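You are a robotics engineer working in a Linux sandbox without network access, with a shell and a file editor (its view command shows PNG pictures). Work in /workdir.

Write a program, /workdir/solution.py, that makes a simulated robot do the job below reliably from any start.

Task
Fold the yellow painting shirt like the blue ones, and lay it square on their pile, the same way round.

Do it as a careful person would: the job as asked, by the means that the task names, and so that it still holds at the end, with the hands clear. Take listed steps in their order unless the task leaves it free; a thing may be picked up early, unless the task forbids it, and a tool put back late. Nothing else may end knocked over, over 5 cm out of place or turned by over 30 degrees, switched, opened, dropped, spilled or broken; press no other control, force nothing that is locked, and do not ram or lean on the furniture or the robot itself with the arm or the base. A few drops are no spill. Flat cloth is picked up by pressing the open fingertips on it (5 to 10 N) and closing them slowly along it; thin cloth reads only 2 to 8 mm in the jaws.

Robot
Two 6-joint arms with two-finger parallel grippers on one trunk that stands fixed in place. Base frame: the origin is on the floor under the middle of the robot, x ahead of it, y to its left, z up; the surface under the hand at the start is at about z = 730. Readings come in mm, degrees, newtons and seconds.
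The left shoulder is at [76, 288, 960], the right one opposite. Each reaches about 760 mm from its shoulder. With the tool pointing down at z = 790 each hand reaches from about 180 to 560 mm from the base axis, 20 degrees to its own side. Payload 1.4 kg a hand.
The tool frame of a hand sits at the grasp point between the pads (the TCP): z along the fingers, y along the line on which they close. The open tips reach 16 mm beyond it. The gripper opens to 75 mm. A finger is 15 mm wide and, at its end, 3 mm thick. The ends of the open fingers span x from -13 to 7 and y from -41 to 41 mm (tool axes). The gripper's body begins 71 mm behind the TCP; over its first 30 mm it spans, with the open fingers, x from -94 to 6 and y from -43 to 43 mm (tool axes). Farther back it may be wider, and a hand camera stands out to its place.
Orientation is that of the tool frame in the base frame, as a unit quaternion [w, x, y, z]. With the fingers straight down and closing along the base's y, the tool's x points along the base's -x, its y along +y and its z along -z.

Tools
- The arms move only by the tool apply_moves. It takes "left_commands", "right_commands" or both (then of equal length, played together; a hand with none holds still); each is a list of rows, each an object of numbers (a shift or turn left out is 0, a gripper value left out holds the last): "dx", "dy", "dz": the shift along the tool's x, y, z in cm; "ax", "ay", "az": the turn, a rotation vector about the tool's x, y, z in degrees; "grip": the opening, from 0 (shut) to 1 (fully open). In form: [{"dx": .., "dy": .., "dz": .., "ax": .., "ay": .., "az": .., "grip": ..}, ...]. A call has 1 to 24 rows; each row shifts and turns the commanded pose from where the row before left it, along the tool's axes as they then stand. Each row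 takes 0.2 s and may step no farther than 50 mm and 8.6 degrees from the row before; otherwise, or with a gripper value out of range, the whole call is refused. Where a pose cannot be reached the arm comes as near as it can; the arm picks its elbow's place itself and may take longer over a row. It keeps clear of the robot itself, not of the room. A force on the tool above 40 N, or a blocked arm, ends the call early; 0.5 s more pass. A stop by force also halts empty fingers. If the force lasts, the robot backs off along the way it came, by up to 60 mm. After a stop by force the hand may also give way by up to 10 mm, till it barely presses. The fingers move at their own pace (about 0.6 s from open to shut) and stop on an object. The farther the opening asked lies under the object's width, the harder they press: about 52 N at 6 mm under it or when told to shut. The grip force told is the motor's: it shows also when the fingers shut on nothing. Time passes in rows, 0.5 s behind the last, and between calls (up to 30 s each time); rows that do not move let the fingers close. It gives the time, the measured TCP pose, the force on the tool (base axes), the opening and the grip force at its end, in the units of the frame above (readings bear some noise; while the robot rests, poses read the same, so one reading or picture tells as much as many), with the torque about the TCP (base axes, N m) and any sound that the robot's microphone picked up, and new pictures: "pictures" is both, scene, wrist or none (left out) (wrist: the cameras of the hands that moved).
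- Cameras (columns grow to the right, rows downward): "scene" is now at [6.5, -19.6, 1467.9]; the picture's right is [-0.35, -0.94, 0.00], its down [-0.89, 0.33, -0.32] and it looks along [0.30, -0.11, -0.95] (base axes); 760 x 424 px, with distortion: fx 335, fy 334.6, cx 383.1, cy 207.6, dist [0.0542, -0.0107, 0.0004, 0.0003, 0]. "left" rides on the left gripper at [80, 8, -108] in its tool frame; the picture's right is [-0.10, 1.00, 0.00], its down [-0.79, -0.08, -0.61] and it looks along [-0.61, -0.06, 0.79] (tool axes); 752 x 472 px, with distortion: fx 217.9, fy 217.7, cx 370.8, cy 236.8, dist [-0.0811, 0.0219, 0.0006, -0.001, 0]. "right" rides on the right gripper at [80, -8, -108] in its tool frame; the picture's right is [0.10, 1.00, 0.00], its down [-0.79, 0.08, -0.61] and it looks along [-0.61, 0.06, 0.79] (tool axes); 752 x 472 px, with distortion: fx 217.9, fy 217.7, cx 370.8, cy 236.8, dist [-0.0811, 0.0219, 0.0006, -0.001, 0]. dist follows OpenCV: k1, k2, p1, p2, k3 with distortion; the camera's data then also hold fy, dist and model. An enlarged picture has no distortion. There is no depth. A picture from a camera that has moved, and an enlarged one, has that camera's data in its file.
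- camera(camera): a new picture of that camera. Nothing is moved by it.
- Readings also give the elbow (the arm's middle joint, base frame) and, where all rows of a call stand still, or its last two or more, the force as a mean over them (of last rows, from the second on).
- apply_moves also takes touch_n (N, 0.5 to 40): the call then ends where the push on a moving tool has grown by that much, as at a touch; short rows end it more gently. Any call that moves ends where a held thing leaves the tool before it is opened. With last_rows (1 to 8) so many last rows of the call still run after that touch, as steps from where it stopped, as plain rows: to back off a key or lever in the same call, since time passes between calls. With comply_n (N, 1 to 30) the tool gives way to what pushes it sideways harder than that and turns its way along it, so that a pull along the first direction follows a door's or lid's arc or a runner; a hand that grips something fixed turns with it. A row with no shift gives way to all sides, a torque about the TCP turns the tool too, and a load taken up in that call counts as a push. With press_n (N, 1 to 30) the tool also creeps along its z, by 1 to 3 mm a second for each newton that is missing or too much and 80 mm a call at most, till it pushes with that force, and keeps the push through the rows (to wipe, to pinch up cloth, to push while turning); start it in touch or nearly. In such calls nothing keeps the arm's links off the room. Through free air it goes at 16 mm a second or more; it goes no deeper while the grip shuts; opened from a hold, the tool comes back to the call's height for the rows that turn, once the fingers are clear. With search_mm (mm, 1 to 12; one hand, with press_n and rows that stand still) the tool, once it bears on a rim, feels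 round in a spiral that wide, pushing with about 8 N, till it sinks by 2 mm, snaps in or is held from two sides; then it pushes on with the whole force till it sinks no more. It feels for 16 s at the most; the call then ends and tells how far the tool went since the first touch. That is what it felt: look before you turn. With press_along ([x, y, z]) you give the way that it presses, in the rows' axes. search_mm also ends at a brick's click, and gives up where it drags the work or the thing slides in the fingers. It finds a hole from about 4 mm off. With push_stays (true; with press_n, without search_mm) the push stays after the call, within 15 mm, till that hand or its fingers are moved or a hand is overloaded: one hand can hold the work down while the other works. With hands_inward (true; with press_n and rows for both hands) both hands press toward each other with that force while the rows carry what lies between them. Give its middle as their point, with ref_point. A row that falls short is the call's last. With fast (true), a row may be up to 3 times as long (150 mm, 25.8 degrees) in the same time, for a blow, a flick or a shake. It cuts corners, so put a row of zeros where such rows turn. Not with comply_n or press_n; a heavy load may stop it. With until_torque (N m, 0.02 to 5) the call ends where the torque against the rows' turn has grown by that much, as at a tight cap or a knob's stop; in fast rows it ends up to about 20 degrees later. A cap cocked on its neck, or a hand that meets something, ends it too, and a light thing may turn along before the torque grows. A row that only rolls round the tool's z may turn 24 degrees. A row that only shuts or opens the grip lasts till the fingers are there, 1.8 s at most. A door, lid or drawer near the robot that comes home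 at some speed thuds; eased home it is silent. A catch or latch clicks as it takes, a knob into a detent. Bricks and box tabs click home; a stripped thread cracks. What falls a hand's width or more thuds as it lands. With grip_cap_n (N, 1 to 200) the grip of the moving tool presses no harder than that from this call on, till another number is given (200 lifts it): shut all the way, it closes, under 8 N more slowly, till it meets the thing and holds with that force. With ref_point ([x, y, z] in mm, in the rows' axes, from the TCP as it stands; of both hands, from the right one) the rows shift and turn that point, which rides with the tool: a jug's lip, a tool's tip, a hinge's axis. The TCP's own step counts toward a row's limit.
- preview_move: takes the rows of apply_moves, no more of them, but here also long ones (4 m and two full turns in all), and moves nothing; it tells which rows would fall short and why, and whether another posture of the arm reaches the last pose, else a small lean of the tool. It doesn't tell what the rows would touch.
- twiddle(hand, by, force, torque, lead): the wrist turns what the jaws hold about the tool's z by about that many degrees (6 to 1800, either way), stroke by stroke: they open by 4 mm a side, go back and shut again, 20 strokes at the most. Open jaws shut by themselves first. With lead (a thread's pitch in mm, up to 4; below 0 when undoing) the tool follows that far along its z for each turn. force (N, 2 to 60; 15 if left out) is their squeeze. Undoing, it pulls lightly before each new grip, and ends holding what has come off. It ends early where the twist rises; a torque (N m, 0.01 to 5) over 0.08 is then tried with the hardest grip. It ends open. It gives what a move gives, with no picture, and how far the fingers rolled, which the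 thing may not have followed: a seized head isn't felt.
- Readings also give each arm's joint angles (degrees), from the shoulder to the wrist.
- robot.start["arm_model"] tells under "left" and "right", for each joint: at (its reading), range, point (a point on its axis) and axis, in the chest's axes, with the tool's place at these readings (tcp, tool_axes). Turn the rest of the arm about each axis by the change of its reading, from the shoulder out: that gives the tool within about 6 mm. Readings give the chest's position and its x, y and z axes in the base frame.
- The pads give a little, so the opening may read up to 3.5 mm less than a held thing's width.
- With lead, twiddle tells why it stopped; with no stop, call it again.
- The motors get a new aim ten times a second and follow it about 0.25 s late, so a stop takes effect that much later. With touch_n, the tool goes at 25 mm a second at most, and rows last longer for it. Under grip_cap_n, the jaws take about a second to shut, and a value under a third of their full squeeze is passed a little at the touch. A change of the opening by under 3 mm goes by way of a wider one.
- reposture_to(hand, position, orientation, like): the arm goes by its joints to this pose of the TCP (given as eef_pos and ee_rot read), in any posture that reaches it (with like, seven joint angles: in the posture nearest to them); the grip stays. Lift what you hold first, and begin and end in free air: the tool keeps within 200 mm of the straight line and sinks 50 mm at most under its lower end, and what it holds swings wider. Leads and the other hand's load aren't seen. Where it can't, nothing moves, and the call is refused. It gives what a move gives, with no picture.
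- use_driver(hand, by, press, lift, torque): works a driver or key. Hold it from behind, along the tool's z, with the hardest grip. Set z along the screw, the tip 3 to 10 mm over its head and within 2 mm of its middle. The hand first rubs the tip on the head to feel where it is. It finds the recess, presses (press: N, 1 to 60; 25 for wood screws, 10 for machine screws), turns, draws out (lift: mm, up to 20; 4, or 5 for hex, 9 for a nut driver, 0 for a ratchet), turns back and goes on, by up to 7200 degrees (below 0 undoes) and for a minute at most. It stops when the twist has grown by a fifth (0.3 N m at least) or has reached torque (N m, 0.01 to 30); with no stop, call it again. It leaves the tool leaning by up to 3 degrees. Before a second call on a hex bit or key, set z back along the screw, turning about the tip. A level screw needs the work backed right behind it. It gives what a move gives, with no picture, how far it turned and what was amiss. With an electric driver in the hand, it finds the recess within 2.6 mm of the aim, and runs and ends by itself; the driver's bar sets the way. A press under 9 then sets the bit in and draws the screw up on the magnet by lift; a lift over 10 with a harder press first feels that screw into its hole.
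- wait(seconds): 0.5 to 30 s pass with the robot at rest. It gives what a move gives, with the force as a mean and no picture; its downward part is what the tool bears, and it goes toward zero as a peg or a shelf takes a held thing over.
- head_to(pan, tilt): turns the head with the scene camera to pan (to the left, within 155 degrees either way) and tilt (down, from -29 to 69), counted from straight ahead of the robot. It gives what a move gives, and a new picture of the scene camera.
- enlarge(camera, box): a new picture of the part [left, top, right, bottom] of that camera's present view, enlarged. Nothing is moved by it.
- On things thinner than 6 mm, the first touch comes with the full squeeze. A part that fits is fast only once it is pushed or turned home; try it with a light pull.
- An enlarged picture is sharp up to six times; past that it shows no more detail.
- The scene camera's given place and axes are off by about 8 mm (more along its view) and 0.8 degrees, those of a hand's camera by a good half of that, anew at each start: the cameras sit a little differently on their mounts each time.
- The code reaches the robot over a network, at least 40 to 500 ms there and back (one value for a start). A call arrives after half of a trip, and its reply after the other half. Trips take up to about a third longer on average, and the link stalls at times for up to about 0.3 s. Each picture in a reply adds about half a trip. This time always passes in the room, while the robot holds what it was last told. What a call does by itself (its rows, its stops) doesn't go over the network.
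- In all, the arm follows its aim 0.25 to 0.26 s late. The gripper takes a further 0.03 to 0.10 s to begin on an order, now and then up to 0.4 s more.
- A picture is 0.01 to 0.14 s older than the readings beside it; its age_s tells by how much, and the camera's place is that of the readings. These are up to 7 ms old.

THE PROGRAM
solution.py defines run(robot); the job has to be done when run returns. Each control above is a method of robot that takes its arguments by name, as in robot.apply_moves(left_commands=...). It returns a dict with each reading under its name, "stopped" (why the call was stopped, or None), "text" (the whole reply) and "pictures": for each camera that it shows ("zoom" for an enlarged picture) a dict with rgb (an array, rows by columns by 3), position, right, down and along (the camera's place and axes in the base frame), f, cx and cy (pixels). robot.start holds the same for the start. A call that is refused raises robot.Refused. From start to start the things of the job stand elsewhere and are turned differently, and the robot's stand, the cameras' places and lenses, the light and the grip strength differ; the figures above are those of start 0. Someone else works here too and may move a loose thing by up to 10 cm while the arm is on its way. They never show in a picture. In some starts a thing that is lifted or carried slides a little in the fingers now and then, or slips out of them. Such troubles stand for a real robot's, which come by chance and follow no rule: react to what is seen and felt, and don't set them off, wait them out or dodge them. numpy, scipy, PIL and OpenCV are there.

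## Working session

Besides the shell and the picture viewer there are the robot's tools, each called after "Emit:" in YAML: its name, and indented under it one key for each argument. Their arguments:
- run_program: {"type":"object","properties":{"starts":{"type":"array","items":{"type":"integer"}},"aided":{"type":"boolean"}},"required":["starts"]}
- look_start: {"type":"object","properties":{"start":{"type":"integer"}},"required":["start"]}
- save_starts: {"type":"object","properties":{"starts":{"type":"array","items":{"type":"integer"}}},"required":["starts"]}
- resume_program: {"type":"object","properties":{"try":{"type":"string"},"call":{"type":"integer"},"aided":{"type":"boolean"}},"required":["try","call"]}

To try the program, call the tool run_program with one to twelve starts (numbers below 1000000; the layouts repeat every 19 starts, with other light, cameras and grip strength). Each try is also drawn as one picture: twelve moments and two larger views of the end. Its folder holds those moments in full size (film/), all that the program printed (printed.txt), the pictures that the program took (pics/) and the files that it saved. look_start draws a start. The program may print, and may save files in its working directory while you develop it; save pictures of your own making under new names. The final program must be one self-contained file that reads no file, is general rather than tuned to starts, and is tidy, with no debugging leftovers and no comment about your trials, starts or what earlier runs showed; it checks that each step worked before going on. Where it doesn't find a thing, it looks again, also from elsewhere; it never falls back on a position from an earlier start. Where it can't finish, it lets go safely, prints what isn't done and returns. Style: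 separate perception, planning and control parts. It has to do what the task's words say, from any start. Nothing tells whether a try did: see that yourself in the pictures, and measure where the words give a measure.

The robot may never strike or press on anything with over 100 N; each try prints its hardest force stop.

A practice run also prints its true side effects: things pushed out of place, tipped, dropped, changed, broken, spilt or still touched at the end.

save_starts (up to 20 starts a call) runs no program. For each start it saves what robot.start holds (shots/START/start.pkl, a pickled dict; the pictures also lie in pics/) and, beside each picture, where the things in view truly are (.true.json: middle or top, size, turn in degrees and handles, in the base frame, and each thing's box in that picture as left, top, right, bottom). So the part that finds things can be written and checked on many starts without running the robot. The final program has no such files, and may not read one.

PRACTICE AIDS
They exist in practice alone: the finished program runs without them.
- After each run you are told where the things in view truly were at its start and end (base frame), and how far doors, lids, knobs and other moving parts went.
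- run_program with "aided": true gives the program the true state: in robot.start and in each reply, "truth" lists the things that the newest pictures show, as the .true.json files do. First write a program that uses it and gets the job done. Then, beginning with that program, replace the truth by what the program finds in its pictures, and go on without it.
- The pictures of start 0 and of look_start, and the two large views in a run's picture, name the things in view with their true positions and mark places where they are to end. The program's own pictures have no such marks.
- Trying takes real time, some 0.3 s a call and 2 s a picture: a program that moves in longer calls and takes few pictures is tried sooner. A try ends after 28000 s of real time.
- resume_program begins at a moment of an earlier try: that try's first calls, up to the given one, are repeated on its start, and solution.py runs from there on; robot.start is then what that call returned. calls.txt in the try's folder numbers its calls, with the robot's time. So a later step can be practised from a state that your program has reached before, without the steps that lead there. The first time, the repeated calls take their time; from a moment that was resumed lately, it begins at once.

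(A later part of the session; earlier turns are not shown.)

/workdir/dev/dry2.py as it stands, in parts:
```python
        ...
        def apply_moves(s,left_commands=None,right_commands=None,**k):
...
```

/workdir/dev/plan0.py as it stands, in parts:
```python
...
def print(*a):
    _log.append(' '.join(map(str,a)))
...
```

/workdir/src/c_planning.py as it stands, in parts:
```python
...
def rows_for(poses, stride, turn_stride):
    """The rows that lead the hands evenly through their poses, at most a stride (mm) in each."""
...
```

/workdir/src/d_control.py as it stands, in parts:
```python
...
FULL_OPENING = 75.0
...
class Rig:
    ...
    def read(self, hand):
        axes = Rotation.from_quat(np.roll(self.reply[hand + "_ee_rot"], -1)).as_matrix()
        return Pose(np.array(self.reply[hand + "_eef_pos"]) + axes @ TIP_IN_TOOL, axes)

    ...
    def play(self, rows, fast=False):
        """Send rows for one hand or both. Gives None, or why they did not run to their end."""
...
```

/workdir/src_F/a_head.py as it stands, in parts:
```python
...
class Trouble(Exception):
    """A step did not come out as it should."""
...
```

```bash
cd /workdir && cat src/c_planning.py
```

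```text
# ======================================================================================
# Planning: the arms
# ======================================================================================

ARM_BASE = {LEFT: np.array([60.0, 300, 960]), RIGHT: np.array([60.0, -300, 960])}
UPPER_ARM, FOREARM, FOREARM_CRANK = 264.0, np.hypot(245, 60), np.arctan2(60, 245)
JOINT_STIFFNESS = np.array([90e3, 90e3, 90e3, 25e3, 25e3, 25e3])  # N mm per radian
UP = np.array([0, 0, 1.0])

# Balls that cover the gripper's body, the wrist and the camera (tool axes), and the radii along the arm.
TOOL_BALLS = np.array([[-12, 28, -86, 20], [-12, -28, -86, 20], [-76, 28, -86, 20], [-76, -28, -86, 20],
                       [-44, 0, -125, 28], [-44, 0, -166, 30], [35, 0, -115, 12], [87, 0, -117, 27]], float)
RADII = np.r_[TOOL_BALLS[:, 3], 40, 55, 42, 30, 32, 46, 26, 28]

# The leans a hand may choose from: toward its yaw, and to the left of that.
LEANS = np.array([(a, b) for a in range(-44, 85, 4) for b in range(-56, 57, 4) if np.hypot(a - 18, b) <= 67], float)
LEFTMOST_Y = 480


@dataclass
class Key:
    """A place for the fingertips. The hand is turned by yaw and would like its tips to lean so."""
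    tip: np.ndarray
    yaw: float
    lean: np.ndarray = field(default_factory=lambda: np.zeros(2))
    firmness: float = 1.0
    level: bool = False

    def raised(self, height):
        return replace(self, tip=self.tip + height * UP)

    def toward(self, other, share):
        return Key(self.tip + share * (other.tip - self.tip), self.yaw + share * (other.yaw - self.yaw),
                   self.lean + share * (other.lean - self.lean), min(self.firmness, other.firmness))


PARKED = {LEFT: Key(at((270, 360), 965), 0), RIGHT: Key(at((160, -540), 965), -60)}


def tool_axes(yaw, leans):
    """Fingers down and turned by yaw, then with their tips leant by each of the leans."""
    upright = Rotation.from_euler("z", yaw, degrees=True).as_matrix() @ np.diag([-1.0, 1, -1])
    return Rotation.from_rotvec(np.asarray(leans) @ [[0, -1, 0], [1, 0, 0]], degrees=True).as_matrix() @ upright


def key_of(pose):
    fingers = pose.axes[:, 2]
    lean = fingers[:2] * np.degrees(np.arccos(min(1, -fingers[2]))) / max(np.hypot(*fingers[:2]), 1e-9)
    turned = tool_axes(0, lean).T @ pose.axes
    return Key(pose.tip, heading_of((turned[0, 0], -turned[1, 0])), lean)


class Postures:
    """How an arm stands with its tips at one point, for each of several tool orientations."""

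    def __init__(self, hand, tip, axes):
        axes = axes.reshape(-1, 3, 3)
        base, fingers, tcp = ARM_BASE[hand], axes[:, :, 2], tip - axes @ TIP_IN_TOOL
        wrist = tcp - 166.3 * fingers - 44 * axes[:, :, 0]
        radius = np.linalg.norm((wrist - base)[:, :2], axis=1, keepdims=True)
        ahead = (wrist - base) * [1, 1, 0] / radius
        across = np.cross(UP, ahead)

        def dot(a, b):
            return (a * b).sum(1, keepdims=True)

        pitch = np.arctan2(-fingers[:, 2:], dot(fingers, ahead))
        wrist_axis = ahead * np.sin(pitch) + UP * np.cos(pitch)
        out, up = radius - 20 - 74 * np.cos(pitch), (wrist - base)[:, 2:] + 74 * np.sin(pitch)
        span = np.clip(np.hypot(out, up), 20, UPPER_ARM + FOREARM - 0.01)
        lift = np.arctan2(out, up) - np.arccos((UPPER_ARM ** 2 + span ** 2 - FOREARM ** 2) / (2 * UPPER_ARM * span))
        bend = np.arccos((span ** 2 - UPPER_ARM ** 2 - FOREARM ** 2) / (2 * UPPER_ARM * FOREARM))
        angles = np.degrees(np.hstack([
            lift, bend + FOREARM_CRANK, pitch - lift - bend - FOREARM_CRANK + np.pi / 2,
            np.arcsin(np.clip(dot(fingers, across), -1, 1)),
            np.arctan2(dot(axes[:, :, 1], wrist_axis), -dot(axes[:, :, 0], wrist_axis))]))
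        stretch = (np.degrees(bend) - 10) / 2 - abs(np.hypot(out, up) - span) / 3
        self.margin = np.hstack([angles - [-88, 2, -88, -88, -118], [118, 175, 88, 88, 118] - angles, stretch]).min(1)

        shoulder = base + 20 * ahead
        elbow = shoulder + UPPER_ARM * (ahead * np.sin(lift) + UP * np.cos(lift))
        knuckle = shoulder + ahead * out + UP * up
        forearm = [elbow + share * (knuckle - elbow) for share in np.linspace(0, 1, 5)]
        self.joint_points = np.stack([base + 0 * wrist, shoulder, elbow, knuckle, wrist, wrist], 1)
        self.joint_axes = np.stack([UP + 0 * wrist, across, across, across, wrist_axis, fingers], 1)
        self.balls = np.concatenate([
            tcp[:, None] + TOOL_BALLS[:, :3] @ axes.transpose(0, 2, 1),
            np.stack([(shoulder + elbow) / 2, *forearm, wrist + 60 * wrist_axis,
                      (wrist + knuckle) / 2 + 70 * wrist_axis], 1)], 1)


def pushing(hand, pose, force):
    """The pose to ask for so that the soft arm stands at this pose and pushes down with this force."""
    arm = Postures(hand, pose.tip, pose.axes)
    levers = np.cross(arm.joint_axes[0], pose.tip - arm.joint_points[0])
    turns = -force * levers[:, 2] / JOINT_STIFFNESS
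    return Pose(pose.tip + turns @ levers, Rotation.from_rotvec(turns @ arm.joint_axes[0]).as_matrix() @ pose.axes)


def sight_blockers(hand, pose, opening, own_camera):
    """Balls round the parts of an arm that may stand in a camera's view."""
    parts = np.array([(x, side * (opening / 2 + y), z, radius) for side in (1, -1) for x, y, z, radius in
                      ((-3, 2, 8, 13), (-3, 3, -8, 16), (-3, 6, -26, 21), (-3, 8, -48, 26),
                       (-20, 25 - opening / 2, -86, 38))] + [(-44, 0, -130, 42)], float)
    gripper = np.c_[pose.tcp + parts[:, :3] @ pose.axes.T, parts[:, 3]]
    if own_camera:
        return gripper
    return np.vstack([gripper, np.c_[Postures(hand, pose.tip, pose.axes).balls[0], RADII]]) + [0, 0, 0, 15]


def crowding(room, wanted, scale):
    return 100 * (np.maximum(wanted - room, 0) / scale) ** 2


class Choices:
    """The ways in which a hand can stand at a key, and what each costs."""

    def __init__(self, hand, key, pile):
        own_axes = Frame(np.zeros(2), key.yaw).axes
        self.leans = LEANS @ own_axes
        if key.level:
            self.leans = self.leans[LEANS[:, 1] == 0] + (key.lean @ own_axes[1]) * own_axes[1]
        arm = Postures(hand, key.tip, tool_axes(key.yaw, self.leans))
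        self.balls = balls = arm.balls
        off_plate = np.linalg.norm(balls - np.clip(balls, PLATE[0] * [1, 1, 0], PLATE[1]), axis=2)
        off_table = balls[..., 2] - TABLE_Z
        if pile is not None:
            beside = np.maximum(abs(pile.to_own(balls[..., :2])) - [pile.length / 2, pile.width / 2], 0)
            off_table = np.minimum(off_table, np.hypot(np.linalg.norm(beside, axis=2), balls[..., 2] - PILE_TOP))
        self.costs = (crowding(arm.margin, 12, 2) + crowding((off_plate - RADII).min(1), 28, 4)
                      + crowding((off_table - RADII).min(1), 22, 4)
                      + crowding(LEFTMOST_Y - (balls[..., 1] + RADII).max(1), 20, 10)
                      + 0.2 * key.firmness * ((self.leans - key.lean) ** 2).sum(1))


def arms_crowding(balls, other_balls):
    """What it costs that each of several postures comes near one of the other arm."""
    gaps = np.linalg.norm(balls[:, :, None] - other_balls, axis=3) - RADII[:, None] - RADII
    return crowding(gaps.min((1, 2)), 26, 4)


def easiest_pair(options, pile):
    """Of (key, extra cost) options for each hand, the two that go best together; and their cost."""
    stances = []
    for hand in BOTH:
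        found = []
        for key, extra in options[hand]:
            choice = Choices(hand, key, pile)
            found += [(cost + extra, replace(key, lean=lean), balls)
                      for cost, lean, balls in zip(choice.costs, choice.leans, choice.balls)]
        stances.append(sorted(found, key=lambda stance: stance[0])[:160])
    costs, keys, balls = zip(*stances[0])
    costs, balls = np.array(costs), np.array(balls)
    totals = np.array([costs + cost + 3 * arms_crowding(balls, other) for cost, _, other in stances[1]])
    right, left = np.unravel_index(totals.argmin(), totals.shape)
    return {LEFT: keys[left], RIGHT: stances[1][right][1]}, float(totals.min())


def cheapest_chain(choices, first_lean, other_balls):
    """One choice for each key, so that the hand is at ease, clear of the other arm and turns smoothly."""
    total, before, trail = np.zeros(1), first_lean[None], []
    for choice, other in zip(choices, other_balls):
        ways = total + 0.4 * ((choice.leans[:, None] - before) ** 2).sum(2)
        trail.append(ways.argmin(1))
        total, before = ways.min(1) + choice.costs + arms_crowding(choice.balls, other), choice.leans
    chain = [total.argmin()]
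    for back in trail[:0:-1]:
        chain.append(back[chain[-1]])
    return chain[::-1]


def choose_poses(now, keys, pile):
    """For each moving hand its poses: where it is now, then at each of the keys."""
    moving = list(keys[0])
    choices = {hand: [Choices(hand, key[hand], pile) for key in keys] for hand in moving}
    balls = {hand: [choice.balls[choice.costs.argmin()] for choice in choices[hand]] if hand in moving
             else [Postures(hand, now[hand].tip, now[hand].axes).balls[0]] * len(keys) for hand in BOTH}
    poses = {}
    for hand in moving * len(moving):
        chain = cheapest_chain(choices[hand], key_of(now[hand]).lean, balls[RIGHT if hand == LEFT else LEFT])
        balls[hand] = [choice.balls[i] for choice, i in zip(choices[hand], chain)]
        poses[hand] = [now[hand]] + [Pose(key[hand].tip, tool_axes(key[hand].yaw, choice.leans[i]))
                                     for key, choice, i in zip(keys, choices[hand], chain)]
    return poses


def plan_route(now, keys, pile):
    """Poses close together along the straight lines from key to key."""
    last, dense = {hand: replace(key_of(now[hand]), firmness=np.inf) for hand in keys[0]}, []
    for key in keys:
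        parts = 1 + int(max(max(np.linalg.norm(key[hand].tip - last[hand].tip) / 45,
                                abs(key[hand].yaw - last[hand].yaw) / 16) for hand in key))
        dense += [{hand: last[hand].toward(key[hand], i / parts) for hand in key} for i in range(1, parts)] + [key]
        last = key
    return choose_poses(now, dense, pile)


def rows_for(poses, stride, turn_stride):
    """The rows that lead the hands evenly through their poses, at most a stride (mm) in each."""
    turns = {hand: Rotation.from_matrix([pose.axes for pose in way]) for hand, way in poses.items()}
    spans = [np.linalg.norm(np.diff([pose.tip for pose in way], axis=0), axis=1) / stride for way in poses.values()]
    spans += [np.degrees((turn[:-1].inv() * turn[1:]).magnitude()) / turn_stride for turn in turns.values()]
    clock = np.r_[0, np.cumsum(np.max(spans, 0) + 1e-3)]
    ticks = np.linspace(0, clock[-1], int(np.ceil(clock[-1])) + 1)
    rows = {}
    for hand, way in poses.items():
        turn = Slerp(clock, turns[hand])(ticks)
        tips = np.array([np.interp(ticks, clock, part) for part in np.transpose([pose.tip for pose in way])]).T
        shifts = turn[:-1].inv().apply(np.diff(tips - turn.apply(TIP_IN_TOOL), axis=0)) / 10
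        steps = np.c_[shifts, (turn[:-1].inv() * turn[1:]).as_rotvec(degrees=True)]
        rows[hand] = [dict(zip(("dx", "dy", "dz", "ax", "ay", "az"), map(float, step))) for step in steps]
    return rows


# ======================================================================================
# Planning: the folds
# ======================================================================================

FOLD_LINE = 93          # the side folds, from the shirt's middle line
TWISTS = range(-40, 41, 8)   # how far the jaws may stand askew to a fold
RELEASE_LEAN = 30

HEM_GRIPS, SHOULDER_GRIPS = (26, 36, 46), (399, 389, 379)   # where the hands may take the fold, from the hem
FIRST_FOLD_PLACE = Frame(np.array([590.0, 50]), -84)
LAY_OUT = ((-375, 345), (-295, 262), (-200, 170), (-90, 80), (-30, 35), (0, 14))
CARRY_TWIST = 8


class FirstFold:
    """The shirt is lifted by its right fold line and laid out face down, with that side on top."""

    def __init__(self, shirt, pile):
        self.shirt = shirt
        self.outward = unit(FIRST_FOLD_PLACE.heading + 90)
        self.grips, self.cost = easiest_pair({
            hand: [(Key(at(shirt.to_base((along, -FOLD_LINE)), CLOTH_Z), shirt.heading + twist, level=True),
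                    0.3 * twist ** 2 + (along - places[0]) ** 2) for along in places for twist in TWISTS]
            for hand, places in ((LEFT, HEM_GRIPS), (RIGHT, SHOULDER_GRIPS))}, pile)

    def bar(self, middle, height, heading):
        """Both hands with the fold taut between them."""
        half = np.linalg.norm(self.grips[LEFT].tip - self.grips[RIGHT].tip) / 2
        twists = {hand: key.yaw - self.shirt.heading for hand, key in self.grips.items()}
        twists = {LEFT: twists[LEFT] / 2, RIGHT: max(twists[RIGHT] / 2, CARRY_TWIST)}
        return {hand: Key(at(middle + end * half * unit(heading), CLOTH_Z + height), heading + twists[hand])
                for hand, end in zip(BOTH, (-1, 1))}

    def lift(self):
        first = np.mean([key.tip[:2] for key in self.grips.values()], 0)
        last = FIRST_FOLD_PLACE.to_base((0, LAY_OUT[0][0]))
        return [self.bar(first + share * (last - first), height,
                         self.shirt.heading + share * (FIRST_FOLD_PLACE.heading - self.shirt.heading))
                for share, height in ((0.08, 58), (0.3, 148), (0.62, 268), (0.95, 368), (1, 368))]

    def lay(self):
        return [self.bar(FIRST_FOLD_PLACE.to_base((0, distance)), height, FIRST_FOLD_PLACE.heading)
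                for distance, height in LAY_OUT]


# The cut as it lies after the first fold, and on it the grips at the hem's corner and the sleeve's tip.
HALF_FOLDED_CUT = np.vstack([[(0, FOLD_LINE - 4), (428, FOLD_LINE - 4)], SHIRT_CUT[5:]])
FLAP_GRIPS = {LEFT: (27, -151), RIGHT: (334, -236)}
SECOND_LINE = 93
ARCH = 0.85


class SecondFold:
    """The other side is taken by hem and sleeve and turned over onto the back."""

    def __init__(self, shirt, pile):
        self.shirt = shirt
        self.outward = unit(shirt.heading + 90)
        self.grips, self.cost = easiest_pair({
            hand: [(Key(at(shirt.to_base(place), CLOTH_Z), shirt.heading + 90 + twist, level=True), 0.3 * twist ** 2)
                   for twist in TWISTS] for hand, place in FLAP_GRIPS.items()}, pile)

    def turned(self, hand, angle):
        along, across = FLAP_GRIPS[hand]
        radius = -across - SECOND_LINE
        place = self.shirt.to_base((along, -SECOND_LINE - radius * unit(angle)[0]))
        return Key(at(place, CLOTH_Z + 8 + angle / 18 + ARCH * (radius - 12) * unit(angle)[1]), self.grips[hand].yaw,
                   -RELEASE_LEAN * angle / 180 * self.outward)

    def lay(self):
        return [{hand: self.turned(hand, angle) for hand in BOTH} for angle in range(30, 181, 15)]


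SHOULDER_INSET = (26, 24)   # from the strip's end and from its sides
TOP_LENGTH = 222
CROSS_HEIGHT = 190
CROSS_YAWS = (0, 90, 180, 270)
PACKET_PLACE = Frame(np.array([450.0, -110]), 84)   # the middle of its fold, and the way to its collar


class CrossFold:
    """The strip is taken by its shoulders and its upper half turned over onto the lower."""

    def __init__(self, strip, pile):
        self.strip = strip
        self.first = strip.to_base((strip.length / 2 - SHOULDER_INSET[0], 0))
        self.radius = TOP_LENGTH - SHOULDER_INSET[0]
        self.turn = wrap(PACKET_PLACE.heading - 180 - strip.heading)
        self.outward = unit(PACKET_PLACE.heading)
        pairs = []
        for sides in ((1, -1), (-1, 1)):
            options = {}
            for hand, side in zip(BOTH, sides):
                tip = at(self.first + side * (strip.width / 2 - SHOULDER_INSET[1]) * strip.axes[1], CLOTH_Z + 2)
                keys = [(Key(tip, wrap(strip.heading + yaw + twist), level=True), twist)
                        for yaw in CROSS_YAWS for twist in TWISTS[1:-1]]
                options[hand] = [(key, 0.5 * twist ** 2 + Choices(hand, self.carried(key, 1, self.radius, 30), pile).costs.min())
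                                 for key, twist in keys]
            pairs.append(easiest_pair(options, pile))
        self.grips, self.cost = min(pairs, key=lambda pair: pair[1])

    def carried(self, grip, share, distance, height):
        middle = self.first + share * (PACKET_PLACE.origin - self.first) + distance * self.outward
        bar = Frame(middle, share * self.turn)
        return Key(at(bar.to_base(grip.tip[:2] - self.first), CLOTH_Z + height), grip.yaw + bar.heading,
                   -RELEASE_LEAN * distance / self.radius * self.outward, firmness=0.5)

    def lay(self):
        way = [(0.15, 0, 50), (0.7, -25, 0.65 * CROSS_HEIGHT), (1, -10, CROSS_HEIGHT)]
        way += [(1, self.radius * unit(angle)[1], 30 + (CROSS_HEIGHT - 30) * unit(angle)[0]) for angle in range(15, 91, 15)]
        return [{hand: self.carried(grip, *place) for hand, grip in self.grips.items()} for place in way]


SPINE_INSET = (16, 24)   # from the packet's fold and from its sides
SPINE_LEAN = 6
PLACE_INSET = 10
LAST_STRAIGHT, CURVE_RADIUS = 70, 180
TOW_HEIGHTS = ((0, 35, 65, 90), (80, 96, 92, 50))
OVERSTEER = 15
END_HEIGHT = 66


class Tow:
    """The packet is taken by its fold, drawn low over the table and in a curve up onto the pile."""

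    def __init__(self, packet, pile):
        self.packet = packet
        self.first = packet.to_base((SPINE_INSET[0] - packet.length / 2, 0))
        self.grips, self.cost = easiest_pair({
            hand: [(Key(tip, packet.heading - 90 + twist, SPINE_LEAN * packet.axes[0], level=True), 0.6 * twist ** 2)
                   for twist in TWISTS] for hand, tip in self.tips(self.first, 2, packet.heading).items()}, pile)

    def tips(self, middle, height, heading):
        to_left = (self.packet.width / 2 - SPINE_INSET[1]) * unit(heading + 90)
        return {LEFT: at(middle + to_left, CLOTH_Z + height), RIGHT: at(middle - to_left, CLOTH_Z + height)}

    def pair(self, middle, height, heading):
        """Both hands as they took the packet, carried along with its fold."""
        turn = Frame(np.zeros(2), heading - self.packet.heading)
        return {hand: Key(tip, self.grips[hand].yaw + turn.heading,
                          turn.to_base(self.grips[hand].lean) + 20 * unit(heading))
                for hand, tip in self.tips(middle, height, heading).items()}

    def onto(self, pile):
        end = Frame(pile.to_base((PLACE_INSET - pile.length / 2, 0)), pile.heading)
        pivot = end.to_base((LAST_STRAIGHT, CURVE_RADIUS))
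        curve = [(pivot + CURVE_RADIUS * unit(end.heading + turn - 90), np.interp(turn, *TOW_HEIGHTS),
                  end.heading + turn - OVERSTEER) for turn in range(90, -1, -15)]
        way = [(self.first + share * (curve[0][0] - self.first), 40,
                self.packet.heading + share * (end.heading + 90 - self.packet.heading)) for share in (0.1, 0.5)]
        return [self.pair(*place) for place in way + curve + [(end.origin, END_HEIGHT, end.heading)]]
```

```bash
cd /workdir && cat src/d_control.py; cat dev/build.sh dev/tail.py dev/var.py
```

```text
# ======================================================================================
# Control: the robot
# ======================================================================================

FULL_OPENING = 75.0
HEAD_PAN, HEAD_TILT = -8, 60
TABLE_AREA = ((200, -600), (740, 440))
HOVER = 70
WIGGLE = 0.12


class Rig:
    """The robot: what its hands were last told, what they read, and how far that is from the truth."""

    def __init__(self, robot):
        self.robot, self.reply = robot, robot.start
        self.told = {hand: self.read(hand) for hand in BOTH}
        self.scene = None
        self.scene_shift = np.zeros(3)
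        self.camera_shift = {hand: None for hand in BOTH}
        self.tip_error = {hand: np.zeros(3) for hand in BOTH}
        self.wrist_errors = {hand: [] for hand in BOTH}
        self.pile = None

    # ---- readings

    def read(self, hand):
        axes = Rotation.from_quat(np.roll(self.reply[hand + "_ee_rot"], -1)).as_matrix()
        return Pose(np.array(self.reply[hand + "_eef_pos"]) + axes @ TIP_IN_TOOL, axes)

    def opening(self, hand):
        return self.reply[hand + "_width"]

    def turn_error(self, hand, pose):
        """The turn that takes a hand's orientation as read to the true one."""
        errors = np.mean(self.wrist_errors[hand] or [np.zeros(3)], 0)
        return Rotation.from_rotvec(errors @ Postures(hand, pose.tip, pose.axes).joint_axes[0, 3:]).as_matrix()

    def blockers(self, camera):
        return np.vstack([sight_blockers(hand, self.read(hand), self.opening(hand), hand == camera) for hand in BOTH])

    # ---- looking

    def turn_head(self, pan, tilt):
        self.scene = View(self.robot.head_to(pan=pan, tilt=tilt)["pictures"]["scene"])

    def look(self, points):
        """An enlarged scene picture of the table round these points."""
        (x0, y0), (x1, y1) = np.min(points, 0), np.max(points, 0)
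        corners = self.scene.pixels([(x, y, TABLE_Z + 20) for x in (x0, x1) for y in (y0, y1)])
        size = np.array(self.scene.rgb.shape[1::-1])
        box = np.r_[np.clip(corners.min(0) - 16, 0, size - 40), np.clip(corners.max(0) + 16, 40, size)]
        view = View(self.robot.enlarge(camera="scene", box=[int(edge) for edge in box])["pictures"]["zoom"])
        view.position += self.scene_shift
        return view

    def sight(self, hand, shape, also_hidden=()):
        """Learn from a hand's camera where that hand truly is beside a shape. Tells whether that worked."""
        view, read = View(self.robot.camera(camera=hand)["pictures"][hand]), self.read(hand)
        if self.camera_shift[hand] is None and self.opening(hand) > 60:
            self.camera_shift[hand] = camera_shift(view, read, self.opening(hand))
        if self.camera_shift[hand] is not None:
            view.position += read.axes @ self.camera_shift[hand]
        turn = self.turn_error(hand, read)
        guess = Pose(read.tip + self.tip_error[hand], turn @ read.axes)
        view.position, view.axes = guess.tip + turn @ (view.position - read.tip), view.axes @ turn.T
        balls = np.vstack([self.blockers(hand), *also_hidden])
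        balls[:, :3] = guess.tip + (balls[:, :3] - read.tip) @ turn.T
        flat = len(shape.heights) == 1
        true, fitting = locate_hand(view, guess, shape, balls, with_tilt=flat)
        if fitting < 0.6:
            return False
        self.tip_error[hand] = true.tip - read.tip
        if flat:
            wrist_axes = Postures(hand, read.tip, read.axes).joint_axes[0, 3:]
            error = Rotation.from_matrix(true.axes @ read.axes.T).as_rotvec()
            self.wrist_errors[hand].append(np.linalg.solve(wrist_axes.T, error))
        return True

    # ---- moving

    def play(self, rows, fast=False):
        """Send rows for one hand or both. Gives None, or why they did not run to their end."""
        for first in range(0, len(next(iter(rows.values()))), 24):
            self.reply = self.robot.apply_moves(fast=fast, **{hand + "_commands": part[first:first + 24]
                                                   for hand, part in rows.items()})
            if self.reply["stopped"] or "out of reach" in self.reply["text"]:
                self.told.update({hand: self.read(hand) for hand in rows})
                return self.reply["stopped"] or "a place was out of reach"
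        return None

    def go_through(self, poses, stride, opening=None):
        """Move through poses as read; each hand's list begins with the pose it was last told."""
        fast = stride > 46
        rows = rows_for(poses, stride, 20 if fast else 7.5)
        if opening is not None:
            for part in rows.values():
                part[0]["grip"] = opening / FULL_OPENING
        self.told.update({hand: way[-1] for hand, way in poses.items()})
        hindrance = self.play(rows, fast)
        if hindrance:
            raise Trouble(hindrance)

    def as_read(self, keys):
        return [{hand: replace(k, tip=k.tip - self.tip_error[hand]) for hand, k in key.items()} for key in keys]

    def follow(self, keys, stride, opening=None):
        """Move the true fingertips through keys."""
        self.go_through(plan_route(self.told, self.as_read(keys), self.pile), stride, opening)

    def here(self, hand):
        return replace(key_of(self.told[hand]), tip=self.told[hand].tip + self.tip_error[hand])

    def travel(self, goal, opening=None):
        """Move empty hands to a key, high over everything on the table."""
        keys = [{hand: self.here(hand).toward(key, share) for hand, key in goal.items()} for share in (0.03, 0.88)]
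        near_plate = min(k.tip[0] for key in keys for k in key.values()) < PLATE[1, 0] + 60
        height = PLATE[1, 2] + 45 if near_plate else PILE_TOP + 90
        keys = [{hand: replace(k, tip=np.maximum(k.tip, (PLATE[1, 0] + 60, -np.inf, height))) for hand, k in key.items()}
                for key in keys]
        self.follow(keys + [goal], 46, opening)

    def park(self):
        away = {hand: key for hand, key in PARKED.items() if np.linalg.norm(self.told[hand].tip - key.tip) > 10}
        if away:
            self.travel({hand: replace(key, tip=key.tip + self.tip_error[hand]) for hand, key in away.items()})

    # ---- gripping

    def press(self, grips, opening, force):
        """Set the open fingertips down on the cloth, level, and push with this force."""
        keys = self.as_read([{hand: key.raised(height) for hand, key in grips.items()} for height in (20, 0)])
        ways = plan_route(self.told, keys, self.pile)
        aims = {hand: Pose(way[-1].tip, self.turn_error(hand, way[-1]).T @ way[-1].axes) for hand, way in ways.items()}
        for hand, aim in aims.items():
            ways[hand][-2:] = [Pose(aim.tip + 20 * UP, aim.axes), aim, pushing(hand, Pose(aim.tip - 3 * UP, aim.axes), 3)]
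        self.go_through(ways, 13, opening)
        self.go_through({hand: [self.told[hand], pushing(hand, Pose(at(aim.tip, self.read(hand).tip[2]), aim.axes), force)]
                         for hand, aim in aims.items()}, 12)
        return aims

    def shut(self, aims, opening):
        """Close the jaws slowly along the cloth, and take the push off."""
        rows = [{"grip": float(grip), "dz": WIGGLE * (-1) ** i}
                for i, grip in enumerate(np.linspace(opening / FULL_OPENING, 0, 5)[1:])]
        if self.play({hand: rows for hand in aims}):
            self.play({hand: [{"grip": 0.0}] for hand in aims})
        self.go_through({hand: [self.told[hand], Pose(aim.tip + 12 * UP, aim.axes)] for hand, aim in aims.items()}, 25)

    def pinch(self, grips, opening, thinnest):
        """Pinch up cloth at each grip; a hand that got too little tries again, wider and harder."""
        for attempt in range(4):
            wide = opening + 5 * attempt
            self.shut(self.press(grips, wide, 7 + attempt), wide)
            grips = {hand: key for hand, key in grips.items() if self.opening(hand) < thinnest - 0.2 * attempt}
            if not grips:
                return
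        raise Trouble("the cloth could not be pinched up")

    def carry(self, keys, stride):
        self.follow(keys, stride)
        if min(self.opening(hand) for hand in keys[0]) < 0.5:
            raise Trouble("the cloth slipped out of the fingers")

    def let_go(self, hands, away):
        """Open the jaws, and draw them off the cloth toward away and upward."""
        self.follow([{hand: replace(self.here(hand), tip=self.here(hand).tip + at(LET_GO[0] * away, LET_GO[1]), firmness=10)
                      for hand in hands}], 4, LET_GO[2])
        self.follow([{hand: replace(self.here(hand), firmness=3,
                                    tip=self.here(hand).tip - back * self.told[hand].axes[:, 2] + height * UP)
                      for hand in hands} for back, height in ((22, 4), (35, 22), (45, 60))], 20)


LET_GO = (10, 0, 28)

# ======================================================================================
# Control: the job
# ======================================================================================

FLAT = (CLOTH_Z,)
STRIP_HEIGHTS = (CLOTH_Z + 1, CLOTH_Z + 9)
PACKET_HEIGHTS = (CLOTH_Z + 3, CLOTH_Z + 18)
PILE_HEIGHTS = (TABLE_Z + 8, TABLE_Z + 22, PILE_TOP - 5)
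OPENINGS = (38, 36, 40, 46)


class Job:
    def __init__(self, robot):
        self.rig = Rig(robot)

    def survey(self):
        rig = self.rig
        rig.park()
        view = rig.look(TABLE_AREA)
        rig.pile = fit_rectangle(find_cloth(view, BLUE_HUE, PILE_HEIGHTS), 0)
        return rig.look(find_cloth(view, YELLOW_HUE, FLAT).outline)

    def take(self, grips, shape, opening, thinnest):
        rig = self.rig
        rig.travel({hand: key.raised(HOVER) for hand, key in grips.items()}, opening)
        for hand in grips:
            rig.sight(hand, shape)
        rig.pinch(grips, opening, thinnest)

    def fold_first_side(self, view):
        rig = self.rig
        _, scale, _ = fit_cut(SHIRT_CUT, find_cloth(view, YELLOW_HUE, FLAT), view, rig.blockers("scene"))
        shift = view.axes[2] * (view.position[2] - CLOTH_Z) * (1 / scale - 1) / view.axes[2, 2]
        rig.scene_shift += shift
        view.position += shift
        seen = find_cloth(view, YELLOW_HUE, FLAT)
        shirt, _, _ = fit_cut(SHIRT_CUT, seen, view, rig.blockers("scene"))
        shape = Shape(YELLOW_HUE, FLAT, [shirt.to_base(SHIRT_CUT)], seen.holes)
        plan = FirstFold(shirt, rig.pile)
        middle = shirt.to_base((150, 0))
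        rig.travel({hand: Key(at((350, middle[1] / 2 + y), 880), 0) for hand, y in zip(BOTH, (110, -110))}, FULL_OPENING)
        for hand in BOTH:
            rig.sight(hand, shape)
        self.take(plan.grips, shape, OPENINGS[0], 2.1)
        rig.carry(plan.lift(), 34)
        rig.carry(plan.lay(), 26)
        rig.let_go(BOTH, plan.outward)

    def fold_second_side(self, view):
        rig = self.rig
        shape = find_cloth(view, YELLOW_HUE, (CLOTH_Z, CLOTH_Z + 4))
        plan = SecondFold(fit_cut(HALF_FOLDED_CUT, shape, view, rig.blockers("scene"))[0], rig.pile)
        self.take(plan.grips, shape, OPENINGS[1], 1.2)
        rig.carry(plan.lay(), 26)
        rig.let_go(BOTH, plan.outward)

    def fold_across(self, view):
        rig = self.rig
        shape = find_cloth(view, YELLOW_HUE, STRIP_HEIGHTS)
        plan = CrossFold(fit_rectangle(shape, -90), rig.pile)
        self.take(plan.grips, shape, OPENINGS[2], 2.5)
        rig.carry(plan.lay(), 26)
        rig.let_go(BOTH, plan.outward)

    def stack(self, view):
        rig = self.rig
        shape = find_cloth(view, YELLOW_HUE, PACKET_HEIGHTS)
        blue = find_cloth(rig.look(rig.pile.origin + [[-130], [130]]), BLUE_HUE, PILE_HEIGHTS)
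        pile = fit_rectangle(blue, 0)
        rig.travel({RIGHT: Key(at(pile.origin, 900), -40)}, FULL_OPENING)
        before = rig.tip_error[RIGHT]
        rig.sight(RIGHT, blue)
        at_pile, rig.tip_error[RIGHT] = rig.tip_error[RIGHT], before
        plan = Tow(fit_rectangle(shape, 90), pile)
        self.take(plan.grips, shape, OPENINGS[3], 2.5)
        pile.origin = pile.origin + (rig.tip_error[RIGHT] - at_pile)[:2]
        way = plan.onto(pile)
        for part in (way[:5], way[5:8], way[8:]):
            rig.carry(part, 22)
            rig.look(part[-1][RIGHT].tip[:2] + [[-200, -120], [260, 340]])
        rig.let_go(BOTH, -unit(pile.heading))

    def run(self):
        self.rig.turn_head(HEAD_PAN, HEAD_TILT)
        for step in (self.fold_first_side, self.fold_second_side, self.fold_across, self.stack)[STEPS]:
            step(self.survey())
        self.survey()


STEPS = slice(0, 4)


def run(robot):
    Job(robot).run()
cd /workdir; cat src/a_head.py src/b_perception.py src/c_planning.py src/d_control.py > solution.py
if [ "$1" != final ]; then cat dev/tail.py dev/var.py >> solution.py; fi


# ---------------- development wrapper
np.set_printoptions(precision=1,suppress=True,linewidth=200)
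_LOG=[]
def _log(*a): _LOG.append(' '.join(map(str,a)))
_HEM=[(174.5,-93.5),(185,96),(240.5,8.5),(258.5,13.5),(209,-4),(258,85.5),(198.5,-24),(189,70.5),(230,50.5),(187.5,108),(219,135.5),(212.5,54),(215,-93),(183,181),(241,28.5),(177.5,41.5),(274,91),(229.5,170),(249,53)]
class _Spy:
    def __init__(s,r): s.r=r;s.start=r.start;s.Refused=r.Refused;s.n=0;s.T=[]
    def __getattr__(s,name):
        def f(**k):
            import sys
            r=getattr(s.r,name)(**k);s.n+=1;fr=sys._getframe(1);tags=[]
            while fr and len(tags)<7: tags.append(fr.f_code.co_name);fr=fr.f_back
            tags=[t for t in tags if t not in('play','go_through','follow','run','<dictcomp>','<genexpr>','<listcomp>')][:2]
            if name=='apply_moves':
                _log(s.n,'%.0fs'%r['t'],'/'.join(tags),*[f"| {h[0]} {np.round(r[h+'_eef_pos'])} F{np.round(r[h+'_contact_force'])} w{r[h+'_width']}" for h in BOTH if h+'_commands' in k])
                for l in r['text'].split('\n'):
                    if not l.startswith(('t:','left_','right_','chest','head pan','right joints','left joints','pictures')): _log('      >',l[:200])
            if name=='enlarge':
                for t in r.get('truth',[]):
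                    if 'yellow' in t['name']: s.T.append((s.n,t,[(u['centre'][:2],u['yaw']) for u in r['truth'] if 'folded' in u['name'] and u['centre'][2]>750]))
            return r
        return f
def _wrap(name,show):
    g=globals()[name]
    def f(*a,**k):
        r=g(*a,**k);_log('    ',name,show(r,*a));return r
    globals()[name]=f
_wrap('locate_hand',lambda r,v,g,*a:'%s %s q%.2f'%(r[0].tip-g.tip,Rotation.from_matrix(r[0].axes@g.axes.T).as_rotvec(degrees=True),r[1]))
_wrap('fit_rectangle',lambda r,s,*a:'%s %s h%.1f %.0fx%.0f'%('Y' if s.hue==YELLOW_HUE else 'B',r.origin,r.heading,r.length,r.width))
_wrap('fit_cut',lambda r,*a:'%s h%.1f s%.3f q%.2f'%(r[0].origin,r[0].heading,r[1],r[2]))
_wrap('camera_shift',lambda r,*a:r)
_survey=Job.survey
_STATE=None
def _s(self,*a):
    global _STATE
    r=self.rig
    if _STATE: r.scene_shift=np.array(_STATE[0]);r.camera_shift,r.tip_error=[dict(zip(BOTH,map(np.array,v))) for v in _STATE[1:3]];r.wrist_errors={h:[np.array(v)] for h,v in zip(BOTH,_STATE[3])};_STATE=None
    v=_survey(self,*a)
    if r.wrist_errors[LEFT] and r.wrist_errors[RIGHT]:
        try: _log('_STATE=',[r.scene_shift.round(1).tolist(),[r.camera_shift[h].round(1).tolist() for h in BOTH],[r.tip_error[h].round(1).tolist() for h in BOTH],[np.mean(r.wrist_errors[h],0).round(3).tolist() for h in BOTH]])
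        except Exception: pass
    return v
Job.survey=_s
_run=run
def run(robot):
    import pickle,traceback
    y=[t for t in robot.start.get('truth',[]) if 'yellow' in t['name']]
    if y:
        lay=int(np.linalg.norm(np.array(_HEM)-np.mean(y[0]['own_corners'][:2],0)[:2],axis=1).argmin());v=_VARIANTS.get(lay,{});globals().update(v);_log('layout',lay,v)
    spy=_Spy(robot)
    try: _run(spy)
    except Exception: _log(traceback.format_exc());print(traceback.format_exc()[-300:])
    finally:
        if hasattr(robot,'twiddle'): open('log.txt','w').write('\n'.join(_LOG)+'\n');pickle.dump(spy.T,open('truth.pkl','wb'))
_VARIANTS={}
```

```bash
cd /workdir && grep -h "      >" runs/*/log.txt | sed 's/[0-9.]\+/N/g' | sort | uniq -c | sort -rn | head -30; ls runs | tail -20; cat dev/z.py dev/pick.sh dev/tr.py
```

```text
     27       > stops so far: N, the hardest at N N
      7       > right hand out of reach, approached as far as the arm can: row N (row N: the arm would meet the robot's body; short by N mm and N degrees)
      3       > right hand out of reach, approached as far as the arm can: row N (row N: joint N at its end (N is at the shoulder); short by N mm and N degrees)
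      2       > stopped in row N (right hand): the force on the tool passed its limit at N N (the readings are from after the stop); the commanded pose is now the measured one
      2       > stopped in row N (right hand): the force on the tool passed its limit at N N (the readings are from after the stop) (hand on the robot's body); the commanded pose is now the measured one
      2       > right hand out of reach, approached as far as the arm can: row N (row N: the arm would meet the other arm; short by N mm and N degrees)
      1       > stops so far: N
      1       > stopped in row N (left hand): the arm was blocked (arm near the other arm); the commanded pose is now the measured one
010_start1
010_start2
010_start3
010_start4
011_start1
011_start2
011_start3
012_start0
012_start13
012_start17
012_start3
012_start5
012_start8
013_start12
013_start13
013_start17
013_start3
013_start5
013_start8
014_start3
import sys,os,glob;sys.path.insert(0,'/workdir/dev')
from vis import *
# z.py cols half_x half_y mm/px z files : ortho crops centred on the yellow cloth
cols=int(sys.argv[1]);hx,hy,s,z=map(float,sys.argv[2:6]);out=[]
if os.path.exists('/workdir/pics/m.png'): os.remove('/workdir/pics/m.png')
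for f in sys.argv[6:]:
    p=load(f);c=ortho(p,z,(150,750),(-700,500),3);h=cv2.cvtColor(c,cv2.COLOR_BGR2HSV).astype(int)
    m=cv2.morphologyEx(((abs(h[...,0]-24)<6)&(h[...,1]>140)&(h[...,2]>70)).astype(np.uint8),cv2.MORPH_OPEN,np.ones((5,5)));r,q=np.nonzero(m)
    x,y=(750-3*r.mean(),500-3*q.mean()) if len(r) else (400,0);x,y=round(x),round(y)
    c=ortho(p,z,(x-hx,x+hx),(y-hy,y+hy),s);p=f.split('/');lab=p[1][:3]+'/'+p[1].split('start')[-1]+' '+p[-1][:3]+' %d,%d'%(x,y)
    cv2.putText(c,lab,(3,12),0,.42,(0,0,0),3);cv2.putText(c,lab,(3,12),0,.42,(255,255,255),1);out.append(c)
while len(out)%cols: out.append(out[0]*0)
cv2.imwrite('/workdir/pics/m.png',np.vstack([np.hstack(out[i:i+cols]) for i in range(0,len(out),cols)]))
# pick.sh run "starts" "indices of zoom pictures (1-based, $ = last)"
for s in $2; do for i in $3; do ls /workdir/runs/$1_start$s/pics/*zoom.png | sed -n "${i}p" | sed 's,/workdir/,,'; done; done
import sys,pickle,numpy as np,glob,re
np.set_printoptions(precision=0,suppress=True,linewidth=200)
for d in sys.argv[1:]:
    T=pickle.load(open(d+'/truth.pkl','rb'));print(d);last=None
    for n,t,*p in T:
        c=np.array(t['own_corners']).astype(int)
        if t['lies_open']>.95 or (last is not None and abs(c-last).max()<2): continue
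        last=c;print(' ',n,'hem',c[0],c[1],'d%.0f'%np.linalg.norm(c[0]-c[1]),'slv',c[2],c[3],'neck',np.array(t['neck']).astype(int),'top',int(t['top_z']),*p)
```

View /workdir/start0/pics/000_scene.png

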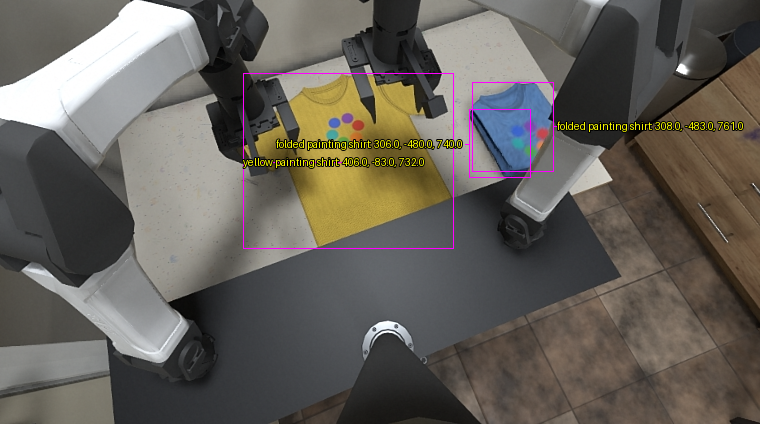

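```bash
cd /workdir && grep -h -B2 -A3 "out of reach" runs/01[23]*/log.txt | cut -c1-260 | head -50; grep -l "out of reach" runs/*/calls.txt | head; head -c 1500 runs/013_start3/calls.txt
```

```text
11 22s press/pinch | l [215.  77. 754.] F[-1.  2.  7.] w37.8 | r [571.  75. 751.] F[4. 3. 6.] w38.1
12 24s press/pinch | l [216.  77. 754.] F[-1. -1.  4.] w38.1 | r [570.  76. 751.] F[2. 1. 5.] w38.1
      > right hand out of reach, approached as far as the arm can: row 1 (row 1: the arm would meet the other arm; short by 8.0 mm and 0.0 degrees)
Traceback (most recent call last):
  File "solution.py", line 977, in run
    try: _run(spy)
--
  File "solution.py", line 775, in go_through
    raise Trouble(hindrance)
<run_path>.Trouble: a place was out of reach

--
23 57s let_go/fold_sides | l [306. 211. 832.] F[-4. -2. -1.] w28.1 | r [ 193. -116.  845.] F[ 4.  3. -3.] w28.1
24 60s travel/park | l [285. 279. 905.] F[ 0. -1. -3.] w28.1 | r [ 178. -296.  913.] F[ 2.  1. -0.] w28.1
      > right hand out of reach, approached as far as the arm can: row 8 (row 8: the arm would meet the robot's body; short by 15.0 mm and 4.0 degrees)
Traceback (most recent call last):
  File "solution.py", line 977, in run
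    try: _run(spy)
--
  File "solution.py", line 775, in go_through
    raise Trouble(hindrance)
<run_path>.Trouble: a place was out of reach

--
41 98s carry/fold_across | l [ 202. -284.  816.] F[ 5. -6.  1.] w4.2 | r [ 190. -407.  815.] F[-0.  3.  0.] w3.5
43 100s let_go/fold_across | l [ 195. -283.  817.] F[-1.  3.  1.] w28.2 | r [ 195. -406.  817.] F[2. 2. 0.] w28.2
      > right hand out of reach, approached as far as the arm can: row 1 (row 1: the arm would meet the robot's body; short by 4.0 mm and 0.0 degrees)
Traceback (most recent call last):
  File "solution.py", line 946, in run
    try: _run(spy)
--
  File "solution.py", line 739, in go_through
    raise Trouble(hindrance)
<run_path>.Trouble: a place was out of reach

--
33 82s press/pinch | l [276.  71. 753.] F[-1.  1.  5.] w43.7 | r [419.  25. 756.] F[-8. -3.  4.] w43.7
34 84s press/pinch | l [276.  71. 753.] F[-1. -0.  5.] w43.7 | r [419.  26. 756.] F[-3. -1.  2.] w43.7
      > right hand out of reach, approached as far as the arm can: row 1 (row 1: the arm would meet the other arm; short by 7.0 mm and 1.0 degrees)
Traceback (most recent call last):
  File "solution.py", line 946, in run
    try: _run(spy)
--
  File "solution.py", line 739, in go_through
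    raise Trouble(hindrance)
<run_path>.Trouble: a place was out of reach

1 1.3 s head_to
2 4.9 s apply_moves
3 5.0 s enlarge
4 5.3 s enlarge
5 10.7 s apply_moves
6 10.8 s camera
7 11.1 s camera
8 14.7 s apply_moves
9 14.8 s camera
10 15.2 s camera
11 17.7 s apply_moves
12 18.7 s apply_moves
13 21.1 s apply_moves
14 22.4 s apply_moves
15 28.2 s apply_moves
16 34.1 s apply_moves
17 41.1 s apply_moves
18 42.4 s apply_moves
19 44.5 s apply_moves
20 49.9 s apply_moves
21 50.0 s enlarge
22 50.3 s enlarge
23 50.4 s enlarge
24 52.4 s apply_moves
25 52.5 s camera
26 56.9 s apply_moves
27 57.0 s camera
28 57.4 s camera
29 59.7 s apply_moves
30 60.5 s apply_moves
31 72.3 s apply_moves
32 73.5 s apply_moves
33 77.0 s apply_moves
34 77.1 s enlarge
35 79.5 s apply_moves
36 79.6 s enlarge
37 83.0 s apply_moves
38 83.1 s enlarge
39 85.6 s apply_moves
40 85.7 s enlarge
41 88.6 s apply_moves
42 88.7 s enlarge
43 90.0 s apply_moves
44 92.3 s apply_moves
45 99.4 s apply_moves
46 99.5 s enlarge
```

```bash
cd /workdir && cat > solution.py <<'EOF'
def run(robot):
    def mv(**k):
        r=robot.apply_moves(**k)
        print(r['left_eef_pos'],r['right_eef_pos'],[l[:300] for l in r['text'].split('\n') if 'reach' in l or 'stop' in l])
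    mv(left_commands=[{'dz':0}])
    mv(left_commands=[{'dx':-4}]*12)
    mv(left_commands=[{'dx':4}]*12)
    mv(left_commands=[{'dx':-4}]*12+[{'dx':4}]*12)
    mv(left_commands=[{'dy':-2}]*10)
    mv(left_commands=[{'dy':2}]*10)
    print(robot.preview_move(left_commands=[{'dx':-60}]))
    print(robot.preview_move(left_commands=[{'dx':-1}]))
EOF
```

```text
(no output)
```

Emit:
run_program:
  starts: [0]
  aided: true

```text
start 0: the program ran to its end; ended at 12 s after 8 calls; force stops 0; side effects: none; picture: runs/015_start0/film.png
truly, at the start (base frame, mm): yellow painting shirt middle [406.0, -83.0, 732.0], its own corners (two of the hem, then the upper outer ends) [[167.0, 73.0, 732.0], [182.0, -260.0, 732.0], [532.0, -330.0, 733.0], [509.0, 174.0, 733.0]], the middle of its top edge [609.0, -74.0, 732.0], 100% lying open; folded painting shirt middle [308.0, -483.0, 761.0], turned -89.0 degrees; folded painting shirt middle [306.0, -480.0, 740.0], turned -91.0 degrees
truly, at the end (base frame, mm): yellow painting shirt middle [406.0, -83.0, 732.0], its own corners (two of the hem, then the upper outer ends) [[167.0, 73.0, 732.0], [182.0, -260.0, 732.0], [532.0, -330.0, 733.0], [509.0, 174.0, 733.0]], the middle of its top edge [609.0, -74.0, 732.0], 100% lying open; folded painting shirt middle [308.0, -483.0, 761.0], turned -89.0 degrees; folded painting shirt middle [306.0, -480.0, 740.0], turned -91.0 degrees
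 short by 17.0 mm and 0.0 degrees)']
[-11.3, 69.9, 941.3] [298.3, -149.5, 1002.1] ["left hand out of reach, approached as far as the arm can: row 12 (row 12: the arm would meet the robot's body; short by 40.0 mm and 0.0 degrees)"]
[434.5, 72.5, 940.3] [298.4, -149.7, 1002.1] ['left hand out of reach, approached as far as the arm can: row 12 (row 12: joint 4 at its end (1 is at the shoulder); short by 40.0 mm and 0.0 degrees)']
[432.7, 66.1, 940.3] [298.3, -149.5, 1002.1] ['left hand out of reach, approached as far as the arm can: row 1 (row 1: joint 4 at its end (1 is at the shoulder); short by 11.0 mm and 0.0 degrees)']
[428.3, 264.7, 934.4] [298.3, -149.5, 1002.1] []
{'stopped': None, 'text': 'left hand would fall short: row 1 (row 1: joint 4 at its end (1 is at the shoulder); short by 536.0 mm and 0.0 degrees; no clear posture reaches the last pose from here)', 'left hand would fall short': 'row 1 (row 1: joint 4 at its end (1 is at the shoulder); short by 536.0 mm and 0.0 degrees; no clear posture reaches the last pose from here)', 'truth': [{'name': 'yellow painting shirt', 'centre': [406.0, -83.0, 732.0], 'corners': [[182.0, -260.0, 732.0], [532.0, -330.0, 733.0], [509.0, 174.0, 733.0], [167.0, 73.0, 732.0]], 'top_z': 739.0, 'own_corners': [[167.0, 73.0, 732.0], [182.0, -260.0, 732.0], [532.0, -330.0, 733.0], [509.0, 174.0, 733.0]], 'lies_open': 1.0, 'neck': [609.0, -74.0, 732.0]}, {'name': 'folded painting shirt', 'centre': [308.0, -483.0, 761.0], 'size': [189.0, 229.0, 21.0], 'yaw': -89.0, 'tilt': 0, 'foot_top_z': [751.0, 772.0]}, {'name': 'folded painting shirt', 'centre': [306.0, -480.0, 740.0], 'size': [189.0, 229.0, 21.0], 'yaw': -91.0, 'tilt': 0, 'foot_top_z': [728.0, 752.0]}], 'pictures': {}}
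{'stopped': None, 'text': 'every row is in reach', 'every row is in reach': '', 'truth': [{'name': 'yellow painting shirt', 'centre': [406.0, -83.0, 732.0], 'corners': [[182.0, -260.0, 732.0], [532.0, -330.0, 733.0], [509.0, 174.0, 733.0], [167.0, 73.0, 732.0]], 'top_z': 739.0, 'own_corners': [[167.0, 73.0, 732.0], [182.0, -260.0, 732.0], [532.0, -330.0, 733.0], [509.0, 174.0, 733.0]], 'lies_open': 1.0, 'neck': [609.0, -74.0, 732.0]}, {'name': 'folded painting shirt', 'centre': [308.0, -483.0, 761.0], 'size': [189.0, 229.0, 21.0], 'yaw': -89.0, 'tilt': 0, 'foot_top_z': [751.0, 772.0]}, {'name': 'folded painting shirt', 'centre': [306.0, -480.0, 740.0], 'size': [189.0, 229.0, 21.0], 'yaw': -91.0, 'tilt': 0, 'foot_top_z': [728.0, 752.0]}], 'pictures': {}}
```

```bash
cd /workdir && head -6 runs/015_start0/printed.txt | cut -c1-250
```

```text
[325.2, 72.4, 942.7] [298.3, -149.5, 1002.1] []
[429.7, 68.8, 942.6] [298.3, -149.5, 1002.1] ['left hand out of reach, approached as far as the arm can: row 3 (row 3: joint 4 at its end (1 is at the shoulder); short by 17.0 mm and 0.0 degrees)']
[-11.3, 69.9, 941.3] [298.3, -149.5, 1002.1] ["left hand out of reach, approached as far as the arm can: row 12 (row 12: the arm would meet the robot's body; short by 40.0 mm and 0.0 degrees)"]
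[434.5, 72.5, 940.3] [298.4, -149.7, 1002.1] ['left hand out of reach, approached as far as the arm can: row 12 (row 12: joint 4 at its end (1 is at the shoulder); short by 40.0 mm and 0.0 degrees)']
[432.7, 66.1, 940.3] [298.3, -149.5, 1002.1] ['left hand out of reach, approached as far as the arm can: row 1 (row 1: joint 4 at its end (1 is at the shoulder); short by 11.0 mm and 0.0 degrees)']
[428.3, 264.7, 934.4] [298.3, -149.5, 1002.1] []
```

```bash
cd /workdir && python3 - <<'EOF'
p='src/d_control.py';s=open(p).read()
old=s[s.index('    def play(self'):s.index('    def as_read')]
new='''    def play(self, rows, fast=False):
        """Send rows for one hand or both. Gives None, or why they were stopped."""
        for first in range(0, len(next(iter(rows.values()))), 24):
            self.reply = self.robot.apply_moves(fast=fast, **{hand + "_commands": part[first:first + 24]
                                                   for hand, part in rows.items()})
            self.adrift |= {hand for hand in rows if hand + " hand out of reach" in self.reply["text"]}
            if self.reply["stopped"]:
                self.told.update({hand: self.read(hand) for hand in rows})
                return self.reply["stopped"]
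        return None

    def go_through(self, poses, stride, opening=None, pushes=False):
        """Move through poses as read; each hand's list begins with the pose it was last told."""
        fast = stride > 46
        rows = rows_for(poses, stride, 20 if fast else 7.5)
        if opening is not None:
            for part in rows.values():
                part[0]["grip"] = opening / FULL_OPENING
        self.told.update({hand: way[-1] for hand, way in poses.items()})
        hindrance = self.play(rows, fast)
        if hindrance:
            raise Trouble(hindrance)
        if self.adrift and not pushes:
            missed = max(np.linalg.norm(self.told[hand].tip - self.read(hand).tip) for hand in self.adrift)
            self.told.update({hand: self.read(hand) for hand in self.adrift})
            self.adrift = set()
            if missed > 35:
                raise Trouble("a place was out of reach")

'''
s=s.replace(old,new)
s=s.replace('''        self.scene = None
''','''        self.adrift = set()   # the hands that fell short of what they were told
        self.scene = None
''')
s=s.replace("self.go_through(ways, 13, opening)","self.go_through(ways, 13, opening, pushes=True)")
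s=s.replace("for hand, aim in aims.items()}, 12)","for hand, aim in aims.items()}, 12, pushes=True)")
open(p,'w').write(s)
p='src/c_planning.py';s=open(p).read()
s=s.replace("TOW_HEIGHTS = ((0, 35, 65, 90), (80, 96, 92, 50))","TOW_HEIGHTS = ((0, 35, 65, 90), (90, 104, 96, 50))")
open(p,'w').write(s)
EOF
sh dev/build.sh
```

```text
(no output)
```

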